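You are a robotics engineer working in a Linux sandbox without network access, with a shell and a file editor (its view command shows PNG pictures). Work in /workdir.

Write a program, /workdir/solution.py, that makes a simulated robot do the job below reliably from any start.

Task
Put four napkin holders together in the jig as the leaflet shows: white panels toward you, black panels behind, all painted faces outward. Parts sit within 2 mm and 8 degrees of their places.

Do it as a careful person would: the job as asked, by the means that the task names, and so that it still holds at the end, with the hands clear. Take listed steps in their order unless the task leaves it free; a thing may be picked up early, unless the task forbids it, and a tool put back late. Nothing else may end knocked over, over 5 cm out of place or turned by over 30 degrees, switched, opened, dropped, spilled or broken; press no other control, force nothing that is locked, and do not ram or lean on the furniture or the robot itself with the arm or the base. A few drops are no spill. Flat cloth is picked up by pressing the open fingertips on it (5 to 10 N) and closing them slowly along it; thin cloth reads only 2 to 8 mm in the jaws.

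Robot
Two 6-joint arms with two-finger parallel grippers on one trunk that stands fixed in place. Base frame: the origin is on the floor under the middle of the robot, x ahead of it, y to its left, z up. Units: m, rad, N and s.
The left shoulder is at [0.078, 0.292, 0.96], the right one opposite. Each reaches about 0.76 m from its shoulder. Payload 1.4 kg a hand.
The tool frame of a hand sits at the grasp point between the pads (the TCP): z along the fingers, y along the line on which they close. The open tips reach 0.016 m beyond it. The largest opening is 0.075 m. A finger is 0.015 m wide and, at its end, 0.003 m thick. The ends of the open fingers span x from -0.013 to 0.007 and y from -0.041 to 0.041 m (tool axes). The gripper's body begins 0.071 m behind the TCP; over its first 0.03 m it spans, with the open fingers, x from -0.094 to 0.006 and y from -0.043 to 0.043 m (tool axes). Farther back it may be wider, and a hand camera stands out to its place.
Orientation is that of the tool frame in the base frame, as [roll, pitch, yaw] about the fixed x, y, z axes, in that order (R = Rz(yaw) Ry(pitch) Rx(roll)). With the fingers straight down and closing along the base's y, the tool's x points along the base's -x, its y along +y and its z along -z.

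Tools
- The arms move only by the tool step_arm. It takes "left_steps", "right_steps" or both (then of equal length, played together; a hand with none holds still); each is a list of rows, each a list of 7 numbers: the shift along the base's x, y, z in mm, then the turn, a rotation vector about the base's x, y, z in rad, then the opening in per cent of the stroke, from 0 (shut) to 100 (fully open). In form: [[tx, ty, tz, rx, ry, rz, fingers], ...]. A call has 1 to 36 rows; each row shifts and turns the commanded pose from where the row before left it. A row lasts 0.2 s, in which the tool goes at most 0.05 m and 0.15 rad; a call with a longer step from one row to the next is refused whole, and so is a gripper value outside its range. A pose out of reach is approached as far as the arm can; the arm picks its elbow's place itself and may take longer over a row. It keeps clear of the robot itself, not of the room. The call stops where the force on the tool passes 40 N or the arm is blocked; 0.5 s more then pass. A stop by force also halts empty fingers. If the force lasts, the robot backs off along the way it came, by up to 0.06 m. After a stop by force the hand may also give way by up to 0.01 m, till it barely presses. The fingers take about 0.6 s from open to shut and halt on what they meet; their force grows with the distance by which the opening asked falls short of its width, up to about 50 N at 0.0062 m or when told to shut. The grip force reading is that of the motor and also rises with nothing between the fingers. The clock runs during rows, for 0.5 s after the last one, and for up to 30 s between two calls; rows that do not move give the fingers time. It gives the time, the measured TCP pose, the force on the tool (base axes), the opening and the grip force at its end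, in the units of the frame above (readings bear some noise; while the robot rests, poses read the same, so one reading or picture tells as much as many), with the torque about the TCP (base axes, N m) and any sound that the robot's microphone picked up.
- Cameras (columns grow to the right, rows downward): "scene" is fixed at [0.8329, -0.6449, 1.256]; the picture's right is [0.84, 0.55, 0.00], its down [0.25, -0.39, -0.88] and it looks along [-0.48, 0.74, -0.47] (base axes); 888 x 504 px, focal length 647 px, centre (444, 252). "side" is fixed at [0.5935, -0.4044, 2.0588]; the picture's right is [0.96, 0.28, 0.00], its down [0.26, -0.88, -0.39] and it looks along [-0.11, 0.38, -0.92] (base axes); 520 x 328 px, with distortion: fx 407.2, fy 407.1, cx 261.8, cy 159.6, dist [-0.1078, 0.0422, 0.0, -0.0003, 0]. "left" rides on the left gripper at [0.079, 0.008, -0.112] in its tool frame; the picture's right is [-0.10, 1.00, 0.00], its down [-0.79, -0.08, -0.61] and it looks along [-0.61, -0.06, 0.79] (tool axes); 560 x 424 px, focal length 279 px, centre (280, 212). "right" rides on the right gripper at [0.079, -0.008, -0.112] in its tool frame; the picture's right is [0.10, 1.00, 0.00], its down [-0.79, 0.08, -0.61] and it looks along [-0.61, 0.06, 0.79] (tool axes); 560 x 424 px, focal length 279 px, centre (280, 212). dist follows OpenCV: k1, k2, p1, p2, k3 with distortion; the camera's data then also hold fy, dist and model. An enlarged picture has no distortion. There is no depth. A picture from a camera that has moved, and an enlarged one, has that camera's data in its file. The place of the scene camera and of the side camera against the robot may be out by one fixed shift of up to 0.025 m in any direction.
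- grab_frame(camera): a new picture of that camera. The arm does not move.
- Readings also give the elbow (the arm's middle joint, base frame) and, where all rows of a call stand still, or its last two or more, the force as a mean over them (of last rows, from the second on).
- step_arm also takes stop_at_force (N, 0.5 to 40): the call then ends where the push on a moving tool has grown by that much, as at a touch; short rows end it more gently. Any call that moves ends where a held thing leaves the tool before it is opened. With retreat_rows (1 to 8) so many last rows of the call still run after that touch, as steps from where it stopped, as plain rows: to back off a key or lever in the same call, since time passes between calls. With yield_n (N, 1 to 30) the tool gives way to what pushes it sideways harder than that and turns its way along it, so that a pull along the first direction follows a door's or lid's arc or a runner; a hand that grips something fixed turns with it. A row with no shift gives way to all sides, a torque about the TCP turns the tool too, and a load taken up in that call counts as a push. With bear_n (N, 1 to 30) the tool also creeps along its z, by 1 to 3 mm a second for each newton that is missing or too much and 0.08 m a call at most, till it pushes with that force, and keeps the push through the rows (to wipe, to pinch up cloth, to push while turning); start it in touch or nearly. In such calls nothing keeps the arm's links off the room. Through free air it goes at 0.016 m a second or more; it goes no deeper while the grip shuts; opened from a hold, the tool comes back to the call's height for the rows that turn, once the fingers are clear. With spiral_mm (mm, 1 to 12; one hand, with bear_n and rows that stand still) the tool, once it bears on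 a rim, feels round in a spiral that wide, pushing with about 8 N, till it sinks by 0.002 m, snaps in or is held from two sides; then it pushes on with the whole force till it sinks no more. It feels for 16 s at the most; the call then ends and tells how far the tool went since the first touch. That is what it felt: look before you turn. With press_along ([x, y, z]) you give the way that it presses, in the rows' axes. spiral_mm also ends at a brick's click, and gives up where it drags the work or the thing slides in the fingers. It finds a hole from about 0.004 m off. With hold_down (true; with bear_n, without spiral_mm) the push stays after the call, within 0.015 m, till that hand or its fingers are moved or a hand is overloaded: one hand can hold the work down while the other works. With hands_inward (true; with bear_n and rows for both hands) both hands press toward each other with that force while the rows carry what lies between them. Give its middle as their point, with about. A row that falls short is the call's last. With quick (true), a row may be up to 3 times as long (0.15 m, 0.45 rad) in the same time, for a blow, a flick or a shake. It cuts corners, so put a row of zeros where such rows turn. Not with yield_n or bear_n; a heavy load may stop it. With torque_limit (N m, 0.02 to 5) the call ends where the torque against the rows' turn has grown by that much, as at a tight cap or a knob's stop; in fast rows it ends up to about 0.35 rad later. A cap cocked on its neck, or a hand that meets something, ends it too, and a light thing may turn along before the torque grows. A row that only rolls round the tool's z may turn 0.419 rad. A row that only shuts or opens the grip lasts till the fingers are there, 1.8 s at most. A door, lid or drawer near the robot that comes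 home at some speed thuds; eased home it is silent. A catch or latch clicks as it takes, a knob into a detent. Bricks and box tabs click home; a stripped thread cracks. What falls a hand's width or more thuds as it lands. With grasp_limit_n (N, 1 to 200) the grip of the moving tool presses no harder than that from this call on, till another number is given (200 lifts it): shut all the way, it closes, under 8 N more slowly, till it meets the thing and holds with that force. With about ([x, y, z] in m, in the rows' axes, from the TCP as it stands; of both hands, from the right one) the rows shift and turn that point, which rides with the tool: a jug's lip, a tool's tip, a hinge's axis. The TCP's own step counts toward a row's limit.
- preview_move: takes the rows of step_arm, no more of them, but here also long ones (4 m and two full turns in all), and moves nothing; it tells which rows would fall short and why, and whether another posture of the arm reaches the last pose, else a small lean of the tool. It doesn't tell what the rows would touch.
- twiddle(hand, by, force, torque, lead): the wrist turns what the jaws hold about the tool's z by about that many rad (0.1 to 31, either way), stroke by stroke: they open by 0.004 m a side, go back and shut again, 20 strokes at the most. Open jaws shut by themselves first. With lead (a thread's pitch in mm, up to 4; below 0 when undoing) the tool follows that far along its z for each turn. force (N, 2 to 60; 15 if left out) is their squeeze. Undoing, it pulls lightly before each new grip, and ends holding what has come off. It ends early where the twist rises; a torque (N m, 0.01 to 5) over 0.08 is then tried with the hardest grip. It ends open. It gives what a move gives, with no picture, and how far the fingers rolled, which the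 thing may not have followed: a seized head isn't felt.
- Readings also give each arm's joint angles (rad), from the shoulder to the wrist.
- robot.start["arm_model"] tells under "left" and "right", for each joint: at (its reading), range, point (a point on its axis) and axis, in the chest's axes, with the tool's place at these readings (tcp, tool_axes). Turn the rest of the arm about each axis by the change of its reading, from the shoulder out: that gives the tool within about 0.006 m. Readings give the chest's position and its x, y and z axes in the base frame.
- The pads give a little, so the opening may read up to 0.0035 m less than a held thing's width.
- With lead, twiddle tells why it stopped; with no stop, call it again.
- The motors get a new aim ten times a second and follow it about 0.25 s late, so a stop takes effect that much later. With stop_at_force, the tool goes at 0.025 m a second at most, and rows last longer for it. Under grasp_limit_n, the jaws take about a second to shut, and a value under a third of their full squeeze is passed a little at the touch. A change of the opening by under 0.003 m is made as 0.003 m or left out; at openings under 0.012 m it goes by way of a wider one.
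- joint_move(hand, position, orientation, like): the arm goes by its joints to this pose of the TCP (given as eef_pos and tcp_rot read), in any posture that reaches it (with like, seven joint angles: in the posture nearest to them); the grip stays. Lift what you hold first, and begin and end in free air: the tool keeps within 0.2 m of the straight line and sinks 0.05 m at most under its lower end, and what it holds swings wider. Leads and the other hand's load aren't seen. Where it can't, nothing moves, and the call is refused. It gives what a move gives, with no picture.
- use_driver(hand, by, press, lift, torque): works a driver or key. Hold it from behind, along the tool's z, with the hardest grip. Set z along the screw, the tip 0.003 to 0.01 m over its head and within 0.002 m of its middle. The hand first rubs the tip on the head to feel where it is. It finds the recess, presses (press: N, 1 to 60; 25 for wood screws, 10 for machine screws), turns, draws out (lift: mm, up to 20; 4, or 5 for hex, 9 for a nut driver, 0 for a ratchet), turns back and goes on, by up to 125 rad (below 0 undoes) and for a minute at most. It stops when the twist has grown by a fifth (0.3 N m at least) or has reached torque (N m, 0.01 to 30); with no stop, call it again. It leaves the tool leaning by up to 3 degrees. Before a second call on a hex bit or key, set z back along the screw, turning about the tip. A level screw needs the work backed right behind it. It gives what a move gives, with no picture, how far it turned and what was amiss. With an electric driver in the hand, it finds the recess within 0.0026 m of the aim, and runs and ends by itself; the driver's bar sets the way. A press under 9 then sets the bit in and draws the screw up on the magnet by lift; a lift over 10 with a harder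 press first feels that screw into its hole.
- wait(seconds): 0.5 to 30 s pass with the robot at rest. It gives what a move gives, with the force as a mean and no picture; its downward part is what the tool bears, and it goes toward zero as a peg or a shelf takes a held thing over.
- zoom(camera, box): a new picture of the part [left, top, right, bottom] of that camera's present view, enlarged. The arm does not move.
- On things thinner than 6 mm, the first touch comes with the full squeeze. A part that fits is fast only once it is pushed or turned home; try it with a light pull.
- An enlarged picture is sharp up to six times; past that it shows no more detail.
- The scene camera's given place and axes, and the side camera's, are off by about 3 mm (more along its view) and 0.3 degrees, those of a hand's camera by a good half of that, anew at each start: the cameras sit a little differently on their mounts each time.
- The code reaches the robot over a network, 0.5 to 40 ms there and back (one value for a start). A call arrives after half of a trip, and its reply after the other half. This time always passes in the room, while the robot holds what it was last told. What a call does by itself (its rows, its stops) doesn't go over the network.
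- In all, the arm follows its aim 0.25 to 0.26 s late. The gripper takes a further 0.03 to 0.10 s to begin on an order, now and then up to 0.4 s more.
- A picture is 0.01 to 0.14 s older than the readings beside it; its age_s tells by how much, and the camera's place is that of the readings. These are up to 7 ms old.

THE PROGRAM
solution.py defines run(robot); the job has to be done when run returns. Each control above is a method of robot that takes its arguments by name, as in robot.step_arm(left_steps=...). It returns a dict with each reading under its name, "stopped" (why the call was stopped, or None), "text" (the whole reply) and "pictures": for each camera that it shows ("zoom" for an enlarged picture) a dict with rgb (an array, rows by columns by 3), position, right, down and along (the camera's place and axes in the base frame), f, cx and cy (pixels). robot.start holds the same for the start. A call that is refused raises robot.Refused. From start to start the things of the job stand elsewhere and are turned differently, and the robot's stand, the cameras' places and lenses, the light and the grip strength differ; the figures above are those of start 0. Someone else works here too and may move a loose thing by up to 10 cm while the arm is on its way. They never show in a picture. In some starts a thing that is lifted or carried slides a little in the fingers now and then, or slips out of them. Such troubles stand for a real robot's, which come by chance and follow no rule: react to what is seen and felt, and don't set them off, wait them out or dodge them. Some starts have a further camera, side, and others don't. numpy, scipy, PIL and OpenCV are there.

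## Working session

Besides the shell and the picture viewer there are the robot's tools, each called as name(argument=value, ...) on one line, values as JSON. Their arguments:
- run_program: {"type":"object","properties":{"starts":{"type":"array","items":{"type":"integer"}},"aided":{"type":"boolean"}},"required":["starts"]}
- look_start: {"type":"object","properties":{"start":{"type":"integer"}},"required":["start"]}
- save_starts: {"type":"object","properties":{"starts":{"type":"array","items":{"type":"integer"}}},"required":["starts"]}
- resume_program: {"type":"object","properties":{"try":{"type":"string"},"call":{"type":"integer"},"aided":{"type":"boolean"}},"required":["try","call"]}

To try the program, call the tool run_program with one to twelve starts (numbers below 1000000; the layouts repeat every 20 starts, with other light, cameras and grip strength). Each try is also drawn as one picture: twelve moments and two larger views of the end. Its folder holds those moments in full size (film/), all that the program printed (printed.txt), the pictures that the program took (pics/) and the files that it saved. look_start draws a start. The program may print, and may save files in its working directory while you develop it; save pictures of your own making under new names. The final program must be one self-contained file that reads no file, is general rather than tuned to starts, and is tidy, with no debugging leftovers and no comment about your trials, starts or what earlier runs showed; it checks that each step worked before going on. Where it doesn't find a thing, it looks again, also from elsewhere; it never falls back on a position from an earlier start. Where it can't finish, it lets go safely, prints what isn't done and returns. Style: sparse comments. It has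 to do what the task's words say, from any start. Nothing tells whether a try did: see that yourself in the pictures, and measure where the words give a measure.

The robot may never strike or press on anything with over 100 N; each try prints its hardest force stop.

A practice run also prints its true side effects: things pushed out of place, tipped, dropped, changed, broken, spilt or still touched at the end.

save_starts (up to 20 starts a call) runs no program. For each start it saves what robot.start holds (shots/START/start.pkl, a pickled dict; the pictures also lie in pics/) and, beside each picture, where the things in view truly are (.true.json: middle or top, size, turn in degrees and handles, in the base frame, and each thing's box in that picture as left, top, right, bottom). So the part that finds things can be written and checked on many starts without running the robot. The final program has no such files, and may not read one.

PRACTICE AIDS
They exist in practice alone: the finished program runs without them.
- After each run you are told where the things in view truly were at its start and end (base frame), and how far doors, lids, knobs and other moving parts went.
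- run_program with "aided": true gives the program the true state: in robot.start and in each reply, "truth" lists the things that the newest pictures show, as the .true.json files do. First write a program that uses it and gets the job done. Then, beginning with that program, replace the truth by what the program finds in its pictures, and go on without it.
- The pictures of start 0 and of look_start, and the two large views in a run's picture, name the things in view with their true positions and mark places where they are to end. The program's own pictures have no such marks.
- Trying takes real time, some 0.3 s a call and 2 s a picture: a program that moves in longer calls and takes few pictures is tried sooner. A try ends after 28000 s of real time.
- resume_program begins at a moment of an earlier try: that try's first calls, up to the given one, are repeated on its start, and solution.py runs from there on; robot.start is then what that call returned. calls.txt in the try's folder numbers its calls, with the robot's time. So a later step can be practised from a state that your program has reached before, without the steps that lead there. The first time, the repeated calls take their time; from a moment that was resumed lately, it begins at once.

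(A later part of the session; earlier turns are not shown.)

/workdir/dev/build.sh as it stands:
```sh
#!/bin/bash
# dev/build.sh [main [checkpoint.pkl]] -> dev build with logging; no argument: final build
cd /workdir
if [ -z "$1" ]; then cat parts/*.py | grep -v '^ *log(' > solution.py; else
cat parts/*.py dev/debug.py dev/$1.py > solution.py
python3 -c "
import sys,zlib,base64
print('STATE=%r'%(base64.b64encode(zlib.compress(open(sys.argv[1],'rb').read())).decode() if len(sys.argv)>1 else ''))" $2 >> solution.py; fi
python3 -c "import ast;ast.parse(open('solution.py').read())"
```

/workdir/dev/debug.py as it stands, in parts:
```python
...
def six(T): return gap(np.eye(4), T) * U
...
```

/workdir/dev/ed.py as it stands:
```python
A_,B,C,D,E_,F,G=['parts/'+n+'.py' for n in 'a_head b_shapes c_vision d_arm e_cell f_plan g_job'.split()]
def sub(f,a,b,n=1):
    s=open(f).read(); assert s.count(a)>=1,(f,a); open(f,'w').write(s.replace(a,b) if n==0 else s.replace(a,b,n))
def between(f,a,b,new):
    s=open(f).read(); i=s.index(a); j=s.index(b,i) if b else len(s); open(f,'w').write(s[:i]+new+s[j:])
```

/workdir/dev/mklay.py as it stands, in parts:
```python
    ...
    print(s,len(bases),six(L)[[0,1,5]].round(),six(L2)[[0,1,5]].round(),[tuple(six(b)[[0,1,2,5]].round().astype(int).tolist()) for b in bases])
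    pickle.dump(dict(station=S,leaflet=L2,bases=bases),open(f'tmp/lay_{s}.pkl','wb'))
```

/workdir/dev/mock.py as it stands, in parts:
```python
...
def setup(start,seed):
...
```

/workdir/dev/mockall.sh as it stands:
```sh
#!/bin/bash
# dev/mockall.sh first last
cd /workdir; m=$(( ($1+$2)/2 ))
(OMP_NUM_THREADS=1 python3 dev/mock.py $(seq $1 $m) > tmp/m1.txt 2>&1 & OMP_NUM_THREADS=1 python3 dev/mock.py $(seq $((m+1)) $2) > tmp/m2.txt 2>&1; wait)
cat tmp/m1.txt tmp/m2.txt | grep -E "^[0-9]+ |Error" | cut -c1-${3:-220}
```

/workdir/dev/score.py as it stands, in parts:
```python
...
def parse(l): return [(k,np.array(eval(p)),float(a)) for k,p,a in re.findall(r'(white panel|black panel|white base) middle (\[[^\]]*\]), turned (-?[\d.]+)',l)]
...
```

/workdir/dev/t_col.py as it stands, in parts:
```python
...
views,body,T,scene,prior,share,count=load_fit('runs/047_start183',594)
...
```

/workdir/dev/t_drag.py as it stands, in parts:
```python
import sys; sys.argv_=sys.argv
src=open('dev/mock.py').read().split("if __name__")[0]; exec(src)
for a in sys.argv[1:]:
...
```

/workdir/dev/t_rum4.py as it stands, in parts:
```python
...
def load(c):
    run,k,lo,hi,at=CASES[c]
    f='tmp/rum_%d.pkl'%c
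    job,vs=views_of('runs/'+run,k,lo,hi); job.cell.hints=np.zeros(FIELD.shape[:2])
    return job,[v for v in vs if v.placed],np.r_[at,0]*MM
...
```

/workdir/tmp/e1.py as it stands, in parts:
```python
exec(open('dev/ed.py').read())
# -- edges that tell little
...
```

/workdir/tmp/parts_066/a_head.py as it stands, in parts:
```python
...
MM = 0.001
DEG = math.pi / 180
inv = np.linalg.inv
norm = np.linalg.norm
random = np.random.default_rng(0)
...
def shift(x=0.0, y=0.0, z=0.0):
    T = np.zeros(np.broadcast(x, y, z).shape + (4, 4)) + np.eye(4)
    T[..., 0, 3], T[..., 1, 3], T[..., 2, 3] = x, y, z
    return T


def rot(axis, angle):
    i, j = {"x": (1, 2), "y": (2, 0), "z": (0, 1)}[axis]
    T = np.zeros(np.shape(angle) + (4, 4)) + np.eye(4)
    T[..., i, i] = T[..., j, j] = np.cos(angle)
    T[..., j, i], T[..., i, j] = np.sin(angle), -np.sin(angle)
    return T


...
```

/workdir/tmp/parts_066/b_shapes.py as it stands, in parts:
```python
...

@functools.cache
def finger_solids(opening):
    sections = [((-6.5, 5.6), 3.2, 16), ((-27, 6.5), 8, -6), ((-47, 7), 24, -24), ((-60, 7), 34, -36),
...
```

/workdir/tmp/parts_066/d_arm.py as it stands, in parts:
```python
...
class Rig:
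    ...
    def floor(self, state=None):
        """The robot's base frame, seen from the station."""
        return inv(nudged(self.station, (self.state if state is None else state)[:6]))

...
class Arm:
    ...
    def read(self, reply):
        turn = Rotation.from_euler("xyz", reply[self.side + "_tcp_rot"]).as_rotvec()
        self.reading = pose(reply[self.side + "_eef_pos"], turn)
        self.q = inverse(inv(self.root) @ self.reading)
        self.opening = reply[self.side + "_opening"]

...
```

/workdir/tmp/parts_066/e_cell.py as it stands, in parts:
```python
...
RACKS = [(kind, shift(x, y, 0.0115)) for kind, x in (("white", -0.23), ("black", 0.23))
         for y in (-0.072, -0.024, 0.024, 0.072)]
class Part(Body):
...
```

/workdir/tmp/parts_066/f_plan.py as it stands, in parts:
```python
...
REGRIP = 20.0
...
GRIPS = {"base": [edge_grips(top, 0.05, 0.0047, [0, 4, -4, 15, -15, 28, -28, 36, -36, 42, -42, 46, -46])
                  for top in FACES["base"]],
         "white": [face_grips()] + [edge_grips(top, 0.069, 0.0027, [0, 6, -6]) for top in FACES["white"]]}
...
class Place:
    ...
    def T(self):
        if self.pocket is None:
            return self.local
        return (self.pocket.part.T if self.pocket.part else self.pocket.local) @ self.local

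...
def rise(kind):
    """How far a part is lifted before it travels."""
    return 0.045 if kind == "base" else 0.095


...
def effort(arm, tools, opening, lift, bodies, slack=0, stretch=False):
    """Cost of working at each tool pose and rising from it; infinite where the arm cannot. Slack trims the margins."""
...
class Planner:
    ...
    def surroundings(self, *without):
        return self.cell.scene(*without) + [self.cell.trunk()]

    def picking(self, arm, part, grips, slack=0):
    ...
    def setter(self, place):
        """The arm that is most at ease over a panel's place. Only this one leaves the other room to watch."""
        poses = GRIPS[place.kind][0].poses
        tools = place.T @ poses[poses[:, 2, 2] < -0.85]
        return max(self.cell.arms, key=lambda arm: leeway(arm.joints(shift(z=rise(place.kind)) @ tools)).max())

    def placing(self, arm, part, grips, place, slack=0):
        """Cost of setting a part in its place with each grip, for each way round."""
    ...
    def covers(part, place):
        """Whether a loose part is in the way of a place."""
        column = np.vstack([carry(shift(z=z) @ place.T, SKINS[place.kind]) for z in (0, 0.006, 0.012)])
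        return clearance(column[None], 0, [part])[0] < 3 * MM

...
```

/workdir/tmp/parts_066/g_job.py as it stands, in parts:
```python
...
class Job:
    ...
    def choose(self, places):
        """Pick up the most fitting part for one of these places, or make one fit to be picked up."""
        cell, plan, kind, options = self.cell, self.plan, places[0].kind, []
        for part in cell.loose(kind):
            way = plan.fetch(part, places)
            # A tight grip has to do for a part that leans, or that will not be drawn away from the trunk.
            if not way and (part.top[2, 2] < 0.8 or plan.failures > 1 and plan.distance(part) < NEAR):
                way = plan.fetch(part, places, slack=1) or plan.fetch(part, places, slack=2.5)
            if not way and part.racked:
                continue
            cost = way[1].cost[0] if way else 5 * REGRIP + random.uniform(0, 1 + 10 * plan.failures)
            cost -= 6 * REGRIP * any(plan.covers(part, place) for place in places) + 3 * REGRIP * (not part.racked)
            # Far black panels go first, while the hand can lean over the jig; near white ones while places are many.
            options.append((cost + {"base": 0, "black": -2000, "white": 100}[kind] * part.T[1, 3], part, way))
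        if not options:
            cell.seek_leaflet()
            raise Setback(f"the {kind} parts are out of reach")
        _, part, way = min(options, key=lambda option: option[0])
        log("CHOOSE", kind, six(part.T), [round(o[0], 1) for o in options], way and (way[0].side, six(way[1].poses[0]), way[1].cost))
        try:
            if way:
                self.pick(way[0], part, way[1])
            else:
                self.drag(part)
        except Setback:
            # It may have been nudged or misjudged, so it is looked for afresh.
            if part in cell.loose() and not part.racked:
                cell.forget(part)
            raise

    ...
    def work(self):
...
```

```bash
cd /workdir && cat > dev/t_stand.py <<'EOF'
"""Whole-job dry run from other stands: u v heading (station frame, mm and degrees)."""
import sys
args=sys.argv[1:]; sys.argv=sys.argv[:1]; __name__='x'
exec(open('dev/mock.py').read())
LAY=[pickle.load(open(f'tmp/lay_{s}.pkl','rb')) for s in range(20)]
def reach(S,p):
    p=(S@np.r_[p,1])[:2]; return min(norm(p-[.078,y]) for y in(.292,-.292))
if not args:
    for s,w in enumerate(LAY): print(s,six(inv(w['station']))[[0,1,5]].round(),'racks %.3f'%max(reach(w['station'],T[:3,3]) for k,T in RACKS),'bases',[round(reach(w['station'],B[:3,3]),2) for B in w['bases']])
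    sys.exit()
for n,a in enumerate(args):
    u,v,h=map(float,a.split(',')[:3]); S=inv(shift(u*MM,v*MM,-.74)@rot('z',h*DEG))
    rr=max(reach(S,T[:3,3]) for k,T in RACKS)
    seed=int(a.split(',')[3]) if a.count(',')>2 else n
    ok=[s for s in range(20) if max(reach(S,B[:3,3]) for B in LAY[s]['bases'])<.727]
    if not ok or rr>.73: print(a,'not a stand: racks %.3f'%rr,len(ok)); continue
    s=ok[np.random.default_rng(seed).integers(len(ok))]
    job=setup(s,seed+100); job.cell.rig.station=S; t=time.time(); r='ok'
    try: job.work()
    except Setback as e: r='GAVEUP'
    except Exception as e: r='CRASH '+repr(e)
    print(a,'L%d racks %.3f fits %d'%(s,rr,len(ok)),r,'%.0fs'%(time.time()-t),' '.join(EV).replace('iL','iL|').replace('iR','iR|').replace('| ','|')[:300],flush=True)
EOF
python3 dev/t_stand.py
```

```text
0 [-250. -415.   45.] racks 0.670 bases [np.float64(0.31), np.float64(0.37), np.float64(0.52), np.float64(0.48)]
1 [-300. -464.   90.] racks 0.517 bases [np.float64(0.34), np.float64(0.55), np.float64(0.34), np.float64(0.44)]
2 [-300. -365.   45.] racks 0.647 bases [np.float64(0.38), np.float64(0.28), np.float64(0.48), np.float64(0.64)]
3 [-300. -365.   45.] racks 0.647 bases [np.float64(0.35), np.float64(0.23), np.float64(0.48), np.float64(0.43)]
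4 [-300. -365.   45.] racks 0.647 bases [np.float64(0.37), np.float64(0.26), np.float64(0.5), np.float64(0.47)]
5 [-250. -365.   45.] racks 0.627 bases [np.float64(0.26), np.float64(0.15), np.float64(0.47), np.float64(0.43)]
6 [-300. -365.   45.] racks 0.647 bases [np.float64(0.24), np.float64(0.17), np.float64(0.59), np.float64(0.43)]
7 [-300. -464.   90.] racks 0.517 bases [np.float64(0.57), np.float64(0.48), np.float64(0.58), np.float64(0.65)]
8 [-250. -365.   45.] racks 0.627 bases [np.float64(0.32), np.float64(0.25), np.float64(0.45), np.float64(0.68)]
9 [-300. -365.   45.] racks 0.647 bases [np.float64(0.27), np.float64(0.38), np.float64(0.59), np.float64(0.39)]
10 [-300. -365.   45.] racks 0.647 bases [np.float64(0.43), np.float64(0.35), np.float64(0.44), np.float64(0.57)]
11 [-300. -365.   45.] racks 0.647 bases [np.float64(0.44), np.float64(0.25), np.float64(0.71), np.float64(0.46)]
12 [-300. -365.   45.] racks 0.647 bases [np.float64(0.34), np.float64(0.17), np.float64(0.68), np.float64(0.39)]
13 [-200. -415.   45.] racks 0.623 bases [np.float64(0.35), np.float64(0.28), np.float64(0.54), np.float64(0.46)]
14 [-200. -415.   45.] racks 0.623 bases [np.float64(0.3), np.float64(0.29), np.float64(0.68), np.float64(0.47)]
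15 [-300. -365.   45.] racks 0.647 bases [np.float64(0.36), np.float64(0.43), np.float64(0.63), np.float64(0.47)]
16 [-250. -415.   45.] racks 0.670 bases [np.float64(0.3), np.float64(0.3), np.float64(0.41), np.float64(0.46)]
17 [-200. -415.   45.] racks 0.623 bases [np.float64(0.23), np.float64(0.3), np.float64(0.47), np.float64(0.66)]
18 [-300. -464.   90.] racks 0.517 bases [np.float64(0.4), np.float64(0.61), np.float64(0.56), np.float64(0.43)]
19 [-300. -365.   45.] racks 0.647 bases [np.float64(0.4), np.float64(0.17), np.float64(0.47), np.float64(0.73)]
```

```bash
cd /workdir && export OMP_NUM_THREADS=1; (timeout 560 python3 dev/t_stand.py -200,-365,45 -300,-415,45 -350,-365,45 -150,-415,45 -150,-365,45 -200,-465,45 -300,-315,45 -350,-315,45 -100,-415,45 -150,-465,45 > tmp/st1.txt 2>&1 & timeout 560 python3 dev/t_stand.py -250,-465,90 -350,-465,90 -300,-415,90 -300,-515,90 300,-465,90 300,-365,135 0,-465,90 -200,-465,90 250,-415,135 -300,-365,90 -100,-415,90 > tmp/st2.txt 2>&1; wait); cat tmp/st1.txt tmp/st2.txt
```

```text
-200,-365,45 L17 racks 0.607 fits 20 ok 41s pL iL|pR iR|pR lR pL iL|d pL lL pL iL|pL hL hR iL|pL hL hR iL|pL iL|pL iL|pL hL hR iL|pR hR iL|pL iL|pL hL hR iL|
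-300,-415,45 L9 racks 0.692 fits 15 ok 33s pL iL|d pR lR pL iL|pL lL pL iL|pR lR pL iL|pL hL hR iL|pL hL hR iL|pL iL|pL iL|pL hL hR iL|pR hR iL|pL iL|pL iL|
-350,-365,45 L16 racks 0.669 fits 15 GAVEUP 21s pL iL|pL lL pL iL|pL iL|pR lR pL iL|pR hR iL|pR hR iL|pL iL|pL iL|!the black parts are out of reach !the black parts are out of reach !the black parts are out of reach !the black parts are out of reach !the black parts are out of reach !the black parts are out of reach !the black parts are out of re
-150,-415,45 L16 racks 0.577 fits 19 ok 45s pL iL|d pL iL|pL iL|pL iL|pL hL hR iL|pL hL hR iL|pL iL|pL iL|pL hL hR iL|pL hL hR iL|pL iL|pL hL hR iL|
-150,-365,45 L14 racks 0.560 fits 20 GAVEUP 32s pL iL|pL iL|pL iL|pR lR pL iL|pL hL hR iL|pL hL hR iL|pL iL|pL iL|pL hL hR iL|pR hR iL|pL hL hR iL|!the white parts are out of reach !the white parts are out of reach !the white parts are out of reach !the white parts are out of reach !the white parts are out of reach !the white parts are out of rea
-200,-465,45 L13 racks 0.643 fits 16 ok 15s pL iL|pL iL|pL iL|pR lR pL iL|pL hL hR iL|pL hL hR iL|pL iL|pL iL|pL hL hR iL|pL hL hR iL|pL iL|pL iL|
-300,-315,45 L9 racks 0.602 fits 19 ok 22s pL iL|pR iR|pL iL|pR lR pL iL|pL hL hR iL|pR hR iL|pL iL|pL iL|pL hL hR iL|pR hR iL|pL iL|pL iL|
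-350,-315,45 L18 racks 0.625 fits 19 GAVEUP 68s pR iR|pL iL|d pL iL|d d d pR lR pL iL|pR hR iL|pR hR iL|pL iL|pL iL|pR hR iL|!the black parts are out of reach !the black parts are out of reach !the black parts are out of reach !the black parts are out of reach !the black parts are out of reach !the black parts are out of reach !the black parts ar
-100,-415,45 L14 racks 0.531 fits 20 GAVEUP 27s pL iL|pL iL|pL iL|pR lR pL iL|pL hL hR iL|pL hL hR iL|pL iL|pL iL|pL hL hR iL|pL hL hR iL|pL hL hR iL|!the white parts are out of reach !the white parts are out of reach !the white parts are out of reach !the white parts are out of reach !the white parts are out of reach !the white parts are out of 
-150,-465,45 L9 racks 0.598 fits 19 ok 16s pL iL|pL iL|pL iL|pL iL|pL hL hR iL|pL hL hR iL|pL iL|pL iL|pL hL hR iL|pL hL hR iL|pL iL|pL iL|
-250,-465,90 L17 racks 0.534 fits 20 ok 13s pR iR|pR iR|pR iR|pL lL pR iR|pR iR|pR iR|pR iR|pR iR|pR iR|pR iR|pR iR|pR iR|
-350,-465,90 L9 racks 0.542 fits 20 ok 47s pR iR|pR iR|pR iR|d d pR iR|pR hR hL iR|pR hR hL iR|pR iR|pR iR|pR iR|pR iR|pR iR|pR iR|
-300,-415,90 L16 racks 0.473 fits 20 ok 37s pR iR|d pR iR|pR iR|pL lL pR iR|pR iR|pR iR|pR iR|pR iR|pR iR|pR iR|pR iR|pR iR|
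-300,-515,90 L16 racks 0.562 fits 20 CRASH RuntimeError('loop') 93s pR iR|d pR iR|pR iR|d d d pL lL pR iR|pR hR hL hR hL hR hL hR hL hR hL hR hL hR hL hR hL hR hL hR hL hR hL hR hL hR hL hR hL hR hL hR hL hR hL hR hL hR hL hR hL hR hL hR hL hR hL hR hL hR hL hR hL hR hL hR hL hR hL hR hL hR hL hR hL hR hL hR hL hR hL hR hL hR hL hR hL
300,-465,90 L14 racks 0.517 fits 20 ok 24s pL iL|pL iL|pL iL|pL lL pL iL|pL iL|pL hL hR iL|pL iL|pL iL|pL iL|pL iL|pL iL|pL iL|
```

```bash
cd /workdir && pgrep -fa "dev/" ; cat tmp/st2.txt | cut -c1-150; cat > dev/t_stand2.py <<'EOF'
"""Per stand: which racked panels and which places have grips, by slack."""
import sys
args=sys.argv[1:]; sys.argv=sys.argv[:1]; __name__='x'
exec(open('dev/mock.py').read())
for a in args:
    u,v,h=map(float,a.split(',')[:3]); S=inv(shift(u*MM,v*MM,-.74)@rot('z',h*DEG))
    job=setup(16,116); cell=job.cell; plan=job.plan; cell.rig.station=S; cell.parts=cell.parts[:8]
    print('==',a)
    allp=list(cell.parts)
    for p in allp:
        row=[]
        for alone in (0,1):
            cell.parts=[q for q in allp if q is p or not alone or q.kind!=p.kind]
            row.append([[int(np.isfinite(plan.picking(arm,p,GRIPS[p.kind][0],s)).sum()) for s in(0,1,2.5)] for arm in cell.arms])
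        print(p.kind,'%4.0f'%(p.T[1,3]*1e3),'full',row[0],'alone',row[1])
    cell.parts=allp
    for pl in job.steps[0]: pl.part=Part('base',pl.T); pl.part.seat=pl; cell.parts.append(pl.part)
    for pl in job.walls:
        p=Part(pl.kind,pl.T); 
        print(pl.name,pl.kind,plan.setter(pl).side,[int(np.isfinite(plan.placing(plan.setter(pl),p,GRIPS[p.kind][0],pl,s)).sum()) for s in(0,1,2.5)],end='; ')
        pl.part=p; p.seat=pl; cell.parts.append(p)
    print()
EOF
OMP_NUM_THREADS=1 timeout 500 python3 dev/t_stand2.py -300,-365,45 -350,-365,45 -150,-365,45 -300,-515,90 -300,-415,45
```

```text
5798 bash /dev/fd/3
9584 bash /dev/fd/3
9585 bash /dev/fd/3
-250,-465,90 L17 racks 0.534 fits 20 ok 13s pR iR|pR iR|pR iR|pL lL pR iR|pR iR|pR iR|pR iR|pR iR|pR iR|pR iR|pR iR|pR iR|
-350,-465,90 L9 racks 0.542 fits 20 ok 47s pR iR|pR iR|pR iR|d d pR iR|pR hR hL iR|pR hR hL iR|pR iR|pR iR|pR iR|pR iR|pR iR|pR iR|
-300,-415,90 L16 racks 0.473 fits 20 ok 37s pR iR|d pR iR|pR iR|pL lL pR iR|pR iR|pR iR|pR iR|pR iR|pR iR|pR iR|pR iR|pR iR|
-300,-515,90 L16 racks 0.562 fits 20 CRASH RuntimeError('loop') 93s pR iR|d pR iR|pR iR|d d d pL lL pR iR|pR hR hL hR hL hR hL hR hL hR hL hR hL hR hL
300,-465,90 L14 racks 0.517 fits 20 ok 24s pL iL|pL iL|pL iL|pL lL pL iL|pL iL|pL hL hR iL|pL iL|pL iL|pL iL|pL iL|pL iL|pL iL|
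== -300,-365,45
white  -72 full [[42, 45, 52], [134, 141, 149]] alone [[42, 45, 52], [135, 142, 151]]
white  -24 full [[58, 60, 69], [4, 10, 23]] alone [[58, 60, 69], [5, 11, 25]]
white   24 full [[80, 82, 88], [0, 0, 0]] alone [[80, 82, 88], [0, 0, 0]]
white   72 full [[114, 127, 148], [0, 0, 0]] alone [[114, 127, 148], [0, 0, 0]]
black  -72 full [[13, 13, 14], [90, 100, 107]] alone [[13, 13, 14], [90, 101, 109]]
black  -24 full [[10, 12, 14], [16, 22, 31]] alone [[10, 12, 14], [16, 22, 32]]
black   24 full [[6, 6, 8], [0, 0, 0]] alone [[6, 6, 8], [0, 0, 0]]
black   72 full [[4, 5, 5], [0, 0, 0]] alone [[4, 5, 5], [0, 0, 0]]
back left black left [25, 27, 53]; back right black left [7, 7, 13]; back left white left [27, 28, 37]; back right white left [9, 10, 15]; front left black left [28, 29, 39]; front right black left [11, 12, 18]; front left white left [28, 29, 59]; front right white left [12, 12, 19]; 
== -350,-365,45
white  -72 full [[54, 56, 63], [153, 162, 173]] alone [[54, 56, 63], [154, 163, 175]]
white  -24 full [[75, 77, 82], [0, 0, 4]] alone [[75, 77, 82], [0, 0, 6]]
white   24 full [[103, 105, 110], [0, 0, 0]] alone [[103, 105, 110], [0, 0, 0]]
white   72 full [[101, 104, 109], [0, 0, 0]] alone [[101, 104, 109], [0, 0, 0]]
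black  -72 full [[0, 0, 0], [58, 70, 85]] alone [[0, 0, 0], [58, 70, 85]]
black  -24 full [[0, 0, 0], [3, 11, 19]] alone [[0, 0, 0], [3, 11, 19]]
black   24 full [[0, 0, 0], [0, 0, 0]] alone [[0, 0, 0], [0, 0, 0]]
black   72 full [[0, 0, 0], [0, 0, 0]] alone [[0, 0, 0], [0, 0, 0]]
back left black left [19, 19, 44]; back right black left [1, 1, 5]; back left white left [21, 21, 28]; back right white left [2, 2, 7]; front left black left [23, 23, 31]; front right black left [3, 4, 9]; front left white left [23, 23, 51]; front right white left [5, 5, 9]; 
== -150,-365,45
white  -72 full [[6, 8, 12], [32, 37, 43]] alone [[6, 8, 12], [32, 37, 43]]
white  -24 full [[30, 34, 43], [4, 12, 20]] alone [[30, 34, 43], [4, 12, 20]]
white   24 full [[65, 70, 79], [0, 0, 0]] alone [[66, 71, 81], [0, 0, 0]]
white   72 full [[92, 101, 117], [0, 0, 0]] alone [[93, 102, 119], [0, 0, 0]]
black  -72 full [[60, 60, 63], [151, 159, 167]] alone [[60, 60, 63], [152, 160, 169]]
black  -24 full [[59, 59, 61], [0, 0, 5]] alone [[59, 59, 61], [0, 0, 7]]
black   24 full [[57, 58, 59], [0, 0, 0]] alone [[57, 58, 59], [0, 0, 0]]
black   72 full [[50, 51, 55], [0, 0, 0]] alone [[50, 51, 55], [0, 0, 0]]
back left black left [39, 41, 75]; back right black left [27, 28, 41]; back left white left [36, 40, 53]; back right white left [29, 29, 43]; front left black left [38, 40, 54]; front right black left [30, 31, 45]; front left white left [26, 30, 39]; front right white left [31, 32, 45]; 
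== -300,-515,90
white  -72 full [[58, 61, 63], [150, 161, 178]] alone [[58, 61, 63], [151, 162, 180]]
white  -24 full [[40, 41, 54], [139, 148, 156]] alone [[40, 41, 54], [140, 149, 158]]
white   24 full [[14, 16, 35], [86, 93, 101]] alone [[14, 16, 35], [87, 94, 103]]
white   72 full [[0, 0, 0], [0, 0, 1]] alone [[0, 0, 0], [0, 0, 1]]
black  -72 full [[0, 0, 0], [154, 166, 180]] alone [[0, 0, 0], [155, 167, 182]]
black  -24 full [[0, 0, 0], [142, 148, 156]] alone [[0, 0, 0], [143, 149, 158]]
black   24 full [[0, 0, 0], [86, 93, 100]] alone [[0, 0, 0], [87, 94, 102]]
black   72 full [[0, 0, 0], [0, 0, 1]] alone [[0, 0, 0], [0, 0, 1]]
back left black right [0, 0, 0]; back right black right [0, 0, 0]; back left white right [7, 23, 52]; back right white right [3, 17, 42]; front left black right [100, 118, 174]; front right black right [80, 89, 130]; front left white right [86, 92, 133]; front right white right [77, 83, 118]; 
== -300,-415,45
white  -72 full [[58, 59, 69], [2, 6, 15]] alone [[58, 59, 69], [2, 7, 17]]
white  -24 full [[82, 84, 90], [0, 0, 0]] alone [[82, 84, 90], [0, 0, 0]]
white   24 full [[114, 129, 148], [0, 0, 0]] alone [[114, 129, 148], [0, 0, 0]]
white   72 full [[127, 139, 157], [0, 0, 0]] alone [[127, 139, 157], [0, 0, 0]]
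black  -72 full [[10, 12, 14], [6, 20, 27]] alone [[10, 12, 14], [6, 20, 28]]
black  -24 full [[5, 6, 8], [0, 0, 0]] alone [[5, 6, 8], [0, 0, 0]]
black   24 full [[4, 4, 5], [0, 0, 0]] alone [[4, 4, 5], [0, 0, 0]]
black   72 full [[0, 0, 0], [0, 0, 0]] alone [[0, 0, 0], [0, 0, 0]]
back left black left [23, 23, 50]; back right black left [3, 4, 9]; back left white left [24, 25, 34]; back right white left [7, 7, 12]; front left black left [27, 28, 38]; front right black left [9, 10, 15]; front left white left [28, 29, 58]; front right white left [11, 11, 17]; 
```

```bash
cd /workdir && export OMP_NUM_THREADS=1; (timeout 500 python3 dev/t_stand.py 300,-365,135 250,-415,135 200,-415,135 250,-365,135 > tmp/st1.txt 2>&1 & timeout 500 python3 dev/t_stand.py 0,-465,90 -200,-465,90 -300,-365,90 -100,-415,90 0,-415,90 -150,-465,90 > tmp/st2.txt 2>&1; wait); cat tmp/st1.txt tmp/st2.txt | cut -c1-330
```

```text
300,-365,135 L19 racks 0.647 fits 5 GAVEUP 42s pR iR|pR iR|pR lR pR iR|d d pL lL pR iR|pR hR hL iR|pR hR hL iR|pR iR|pR hR hL iR|pR hR hL iR|pR hR hL iR|!the white parts are out of reach !the white parts are out of reach !the white parts are out of reach !the white parts are out of reach !the white parts are out of reach !the wh
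250,-415,135 L12 racks 0.670 fits 5 GAVEUP 220s pR iR|pR iR|d d d !a base part lies out of reach d pL lL pR iR|d d !a base part lies out of reach d d !a base part lies out of reach d !a base part lies out of reach d !a base part lies out of reach d !a base part lies out of reach d !a base part lies out of reach d !a base part li
200,-415,135 L18 racks 0.623 fits 12 GAVEUP 112s pR iR|d pL lL pR iR|d !a base part lies out of reach d d !a base part lies out of reach d !a base part lies out of reach d !a base part lies out of reach d !a base part lies out of reach d !a base part lies out of reach d !a base part lies out of reach d !a base part lies out of r
250,-365,135 L16 racks 0.628 fits 13 GAVEUP 70s pR iR|d pL iL|pR iR|d !a base part lies out of reach d !a base part lies out of reach d !a base part lies out of reach d !a base part lies out of reach d !a base part lies out of reach d !a base part lies out of reach d !a base part lies out of reach d !a base part lies out of reac
0,-465,90 L17 racks 0.463 fits 20 ok 44s pL iL|pR iR|pR iR|pL lL pR iR|pR hR hL iR|pR hR hL hR iL|pL iL|pR iR|pR iR|pL hL hR iL|pL iL|pL iL|
-200,-465,90 L9 racks 0.529 fits 20 ok 19s pR iR|pR iR|pR iR|d pL lL pR iR|pR iR|pR iR|pR iR|pR iR|pR iR|pR iR|pR iR|pL hL iR|
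-300,-365,90 L16 racks 0.431 fits 20 ok 15s pR iR|pL lL pR iR|pR iR|pR iR|pR iR|pR iR|pR iR|pR iR|pR iR|pR iR|pR iR|pR iR|
-100,-415,90 L16 racks 0.440 fits 20 ok 43s pR iR|d pL iL|pR iR|pL iL|pR iR|pR iR|pR iR|pR iR|pR iR|pR iR|pL hL iR|pL hL iR|
0,-415,90 L14 racks 0.414 fits 20 ok 42s pL iL|pR iR|pR iR|pL iL|pR iR|pL hL hR iL|pL iL|pR iR|pR iR|pR hR iL|pL iL|pL hL iR|
-150,-465,90 L13 racks 0.506 fits 20 ok 25s pR iR|pR iR|pR iR|pL lL pR iR|pR iR|pR iR|pR iR|pR iR|pR iR|pR iR|pR iR|pL hL iR|
```

```bash
cd /workdir && cp tmp/m1.txt tmp/m1_before.txt && cp tmp/m2.txt tmp/m2_before.txt && python3 - <<'EOF'
exec(open('dev/ed.py').read())
sub(F,'''    @functools.cache
    def setter(self, place):''','''    def hemmed(self, part, walls):
        """Whether the finished holders would keep both hands from a panel in its rack."""
        grips = GRIPS[part.kind][0]
        bodies = self.surroundings(part) + [Part(place.kind, place.T) for place in walls if not place.part]
        return all(np.isinf(effort(arm, part.T @ grips.poses, grips.opening, rise(part.kind), bodies)).all()
                   for arm in self.cell.arms)

    @functools.cache
    def setter(self, place):''')
sub(G,'''            cost -= 6 * REGRIP * any(plan.covers(part, place) for place in places) + 3 * REGRIP * (not part.racked)
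''','''            cost -= 6 * REGRIP * any(plan.covers(part, place) for place in places)
            cost -= 3 * REGRIP * (1.5 if not part.racked else plan.hemmed(part, self.walls))
''')
EOF
export OMP_NUM_THREADS=1; (timeout 500 python3 dev/t_stand.py -150,-365,45,4 -100,-415,45,8 -200,-365,45,0 -150,-415,45,3 > tmp/st1.txt 2>&1 & timeout 500 python3 dev/t_stand.py 300,-365,135,0 -150,-365,45,1 -150,-365,45,2 -300,-415,45,1 > tmp/st2.txt 2>&1; wait); cat tmp/st1.txt tmp/st2.txt | cut -c1-260
```

```text
-150,-365,45,4 L14 racks 0.560 fits 20 ok 25s pL iL|pL iL|pL iL|pR lR pL iL|pL hL hR iL|pL hL hR iL|pL hL hR iL|pL iL|pL hL hR iL|pR hR iL|pL iL|pL hL hR iL|
-100,-415,45,8 L14 racks 0.531 fits 20 ok 20s pL iL|pL iL|pL iL|pR lR pL iL|pL hL hR iL|pL hL hR iL|pL iL|pR hR iL|pL hL hR iL|pL hL hR iL|pL iL|pL hL hR iL|
-200,-365,45,0 L17 racks 0.607 fits 20 ok 42s pL iL|pR iR|pR lR pL iL|d pL lL pL iL|pL hL hR iL|pL hL hR iL|pL iL|pL iL|pL hL hR iL|pR hR iL|pL iL|pL hL hR iL|
-150,-415,45,3 L16 racks 0.577 fits 19 ok 45s pL iL|d pL iL|pL iL|pL iL|pL hL hR iL|pL hL hR iL|pL iL|pL iL|pL hL hR iL|pL hL hR iL|pL iL|pL hL hR iL|
300,-365,135,0 L19 racks 0.647 fits 5 GAVEUP 47s pR iR|pR iR|pR lR pR iR|d d pL lL pR iR|pR hR hL iR|pR hR hL iR|pR hR hL iR|pR iR|pR hR hL iR|pR hR hL iR|!the white parts are out of reach !the white parts are out of reach !the white parts are out of reach !th
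-150,-365,45,1 L9 racks 0.560 fits 20 ok 30s pL iL|pL iL|pL iL|pL iL|pL hL hR iL|pL hL hR iL|pR hR iL|pL iL|pL hL hR iL|pR hR iL|pL iL|pL hL hR iL|
-150,-365,45,2 L16 racks 0.560 fits 20 ok 56s pL iL|d pL iL|pL iL|pL iL|pL hL hR iL|pL hL hR iL|pR hR iL|pL iL|pL hL hR iL|pR hR iL|pL iL|pL hL hR iL|
-300,-415,45,1 L9 racks 0.692 fits 15 ok 32s pL iL|d pR lR pL iL|pL lL pL iL|pR lR pL iL|pL hL hR iL|pL hL hR iL|pL iL|pL iL|pL hL hR iL|pR hR iL|pL iL|pL iL|
```

```bash
cd /workdir && python3 - <<'EOF'
exec(open('dev/ed.py').read())
sub(G,'''            cost -= 3 * REGRIP * (1.5 if not part.racked else plan.hemmed(part, self.walls))
            # Far black panels go first, while the hand can lean over the jig; near white ones while places are many.
            options.append((cost + {"base": 0, "black": -2000, "white": 100}[kind] * part.T[1, 3], part, way))
''','''            cost -= 3 * REGRIP * (not part.racked or plan.hemmed(part, self.walls))
            options.append((cost + order * part.T[1, 3], part, way))
''')
sub(G,'''        cell, plan, kind, options = self.cell, self.plan, places[0].kind, []
''','''        cell, plan, kind, options = self.cell, self.plan, places[0].kind, []
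        # The rack beyond the jig is emptied from the back, while a hand can lean over; the nearer one from the front.
        order = 0 if kind == "base" else -2000 if dict(RACKS)[kind][0, 3] * cell.rig.floor()[0, 3] < 0 else 100
''')
EOF
export OMP_NUM_THREADS=1; timeout 570 dev/mockall.sh 0 19 > tmp/mock_new.txt 2>&1; sed -E 's/ [0-9]+s sim [0-9]+//' tmp/mock_new.txt > tmp/a.txt; cat tmp/m1_before.txt tmp/m2_before.txt | sed -E 's/ [0-9]+s sim [0-9]+//' > tmp/b.txt; diff tmp/a.txt tmp/b.txt && echo same; grep -c " ok " tmp/mock_new.txt
```

```text
same
20
```

```bash
cd /workdir && export OMP_NUM_THREADS=1; (timeout 500 python3 dev/t_stand.py -150,-365,45,4 -100,-415,45,8 -200,-465,45,5 > tmp/st1.txt 2>&1 & timeout 500 python3 dev/t_stand.py 300,-365,135,0 300,-465,90,4 0,-465,90,0 > tmp/st2.txt 2>&1; wait); cat tmp/st1.txt tmp/st2.txt | cut -c1-260
```

```text
-150,-365,45,4 L14 racks 0.560 fits 20 ok 25s pL iL|pL iL|pL iL|pR lR pL iL|pL hL hR iL|pL hL hR iL|pL hL hR iL|pL iL|pL hL hR iL|pR hR iL|pL iL|pL hL hR iL|
-100,-415,45,8 L14 racks 0.531 fits 20 ok 20s pL iL|pL iL|pL iL|pR lR pL iL|pL hL hR iL|pL hL hR iL|pL iL|pR hR iL|pL hL hR iL|pL hL hR iL|pL iL|pL hL hR iL|
-200,-465,45,5 L13 racks 0.643 fits 16 ok 16s pL iL|pL iL|pL iL|pR lR pL iL|pL hL hR iL|pL hL hR iL|pL iL|pL iL|pL hL hR iL|pL hL hR iL|pL iL|pL iL|
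300,-365,135,0 L19 racks 0.647 fits 5 GAVEUP 40s pR iR|pR iR|pR lR pR iR|d d pL lL pR iR|pR hR hL iR|pR hR hL iR|pR hR hL iR|pR hR hL iR|pR hR hL iR|pR hR hL iR|pR iR|!the white parts are out of reach !the white parts are out of reach !the white parts are out 
300,-465,90,4 L14 racks 0.517 fits 20 ok 19s pL iL|pL iL|pL iL|pL lL pL iL|pL iL|pL iL|pL iL|pL iL|pL iL|pL iL|pL iL|pL iL|
0,-465,90,0 L17 racks 0.463 fits 20 ok 46s pL iL|pR iR|pR iR|pL lL pR iR|pR hR hL iR|pR hR hL hR iL|pL iL|pR iR|pR iR|pL hL hR iL|pL iL|pL iL|
```

```bash
cd /workdir && rm -rf tmp/parts_068 && cp -r parts tmp/parts_068 && dev/build.sh && cp solution.py tmp/final_4.py && md5sum solution.py && wc -l solution.py && awk 'length>120{print FILENAME": "FNR}' solution.py; grep -nE "\blog\(|open\(|pickle|truth|print\(|sleep" solution.py | grep -v "np.log("; grep -nE "#.*(start [0-9]|run|trial|tried|layout|earlier)" solution.py; python3 -m pyflakes solution.py 2>&1 | head; python3 - <<'EOF'
import ast,re,collections
src=open('/workdir/solution.py').read(); t=ast.parse(src)
words=collections.Counter(re.findall(r'[A-Za-z_]\w*',src))
names=[n.name for n in ast.walk(t) if isinstance(n,(ast.FunctionDef,ast.ClassDef))]
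names+=[x.id for n in t.body if isinstance(n,ast.Assign) for g in n.targets for x in ast.walk(g) if isinstance(x,ast.Name)]
names+=[a.asname or a.name for n in t.body if isinstance(n,(ast.Import,ast.ImportFrom)) for a in n.names]
print('unused:',[n for n in names if words[n]<2 and not n.startswith('__')])
for f in ast.walk(t):
    if isinstance(f,ast.FunctionDef):
        st={x.id for x in ast.walk(f) if isinstance(x,ast.Name) and isinstance(x.ctx,ast.Store)}|{a.arg for a in f.args.args}
        ld={x.id for x in ast.walk(f) if isinstance(x,ast.Name) and isinstance(x.ctx,ast.Load)}
        if st-ld-{'_','self'}: print(f.name,st-ld-{'_','self'})
EOF
grep -n "def work" -A16 solution.py
```

```text
e6d4bc9ecdac09bc61d83bea97e64d35  solution.py
2333 solution.py
2329:        print(f"Stopped: {reason}.")
2333:    print(f"Not done: {', '.join(undone)}." if undone else "The four napkin holders are put together.")
1482:    # The robot's own guard halts a hand that comes close to the trunk.
2228:            # A tight grip has to do for a part that leans, or that will not be drawn away from the trunk.
python3.13: No module named pyflakes
unused: []
matches {'merit'}
2298:    def work(self):
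2299-        for _ in range(250):
2300-            try:
2301-                if self.plan.failures:
2302-                    self.withdraw()
2303-                if self.advance():
2304-                    return
2305-                self.fumbles = 0
2306-            except (Setback, self.cell.robot.Refused) as reason:
2307-                self.plan.failures += 1
2308-                self.fumbles += 1
2309-                if self.plan.failures > 16:
2310-                    raise
2311-        raise Setback("the work makes no headway")
2312-
2313-    def leave(self):
2314-        """Lay down whatever is still held, and take the hands clear."""
```

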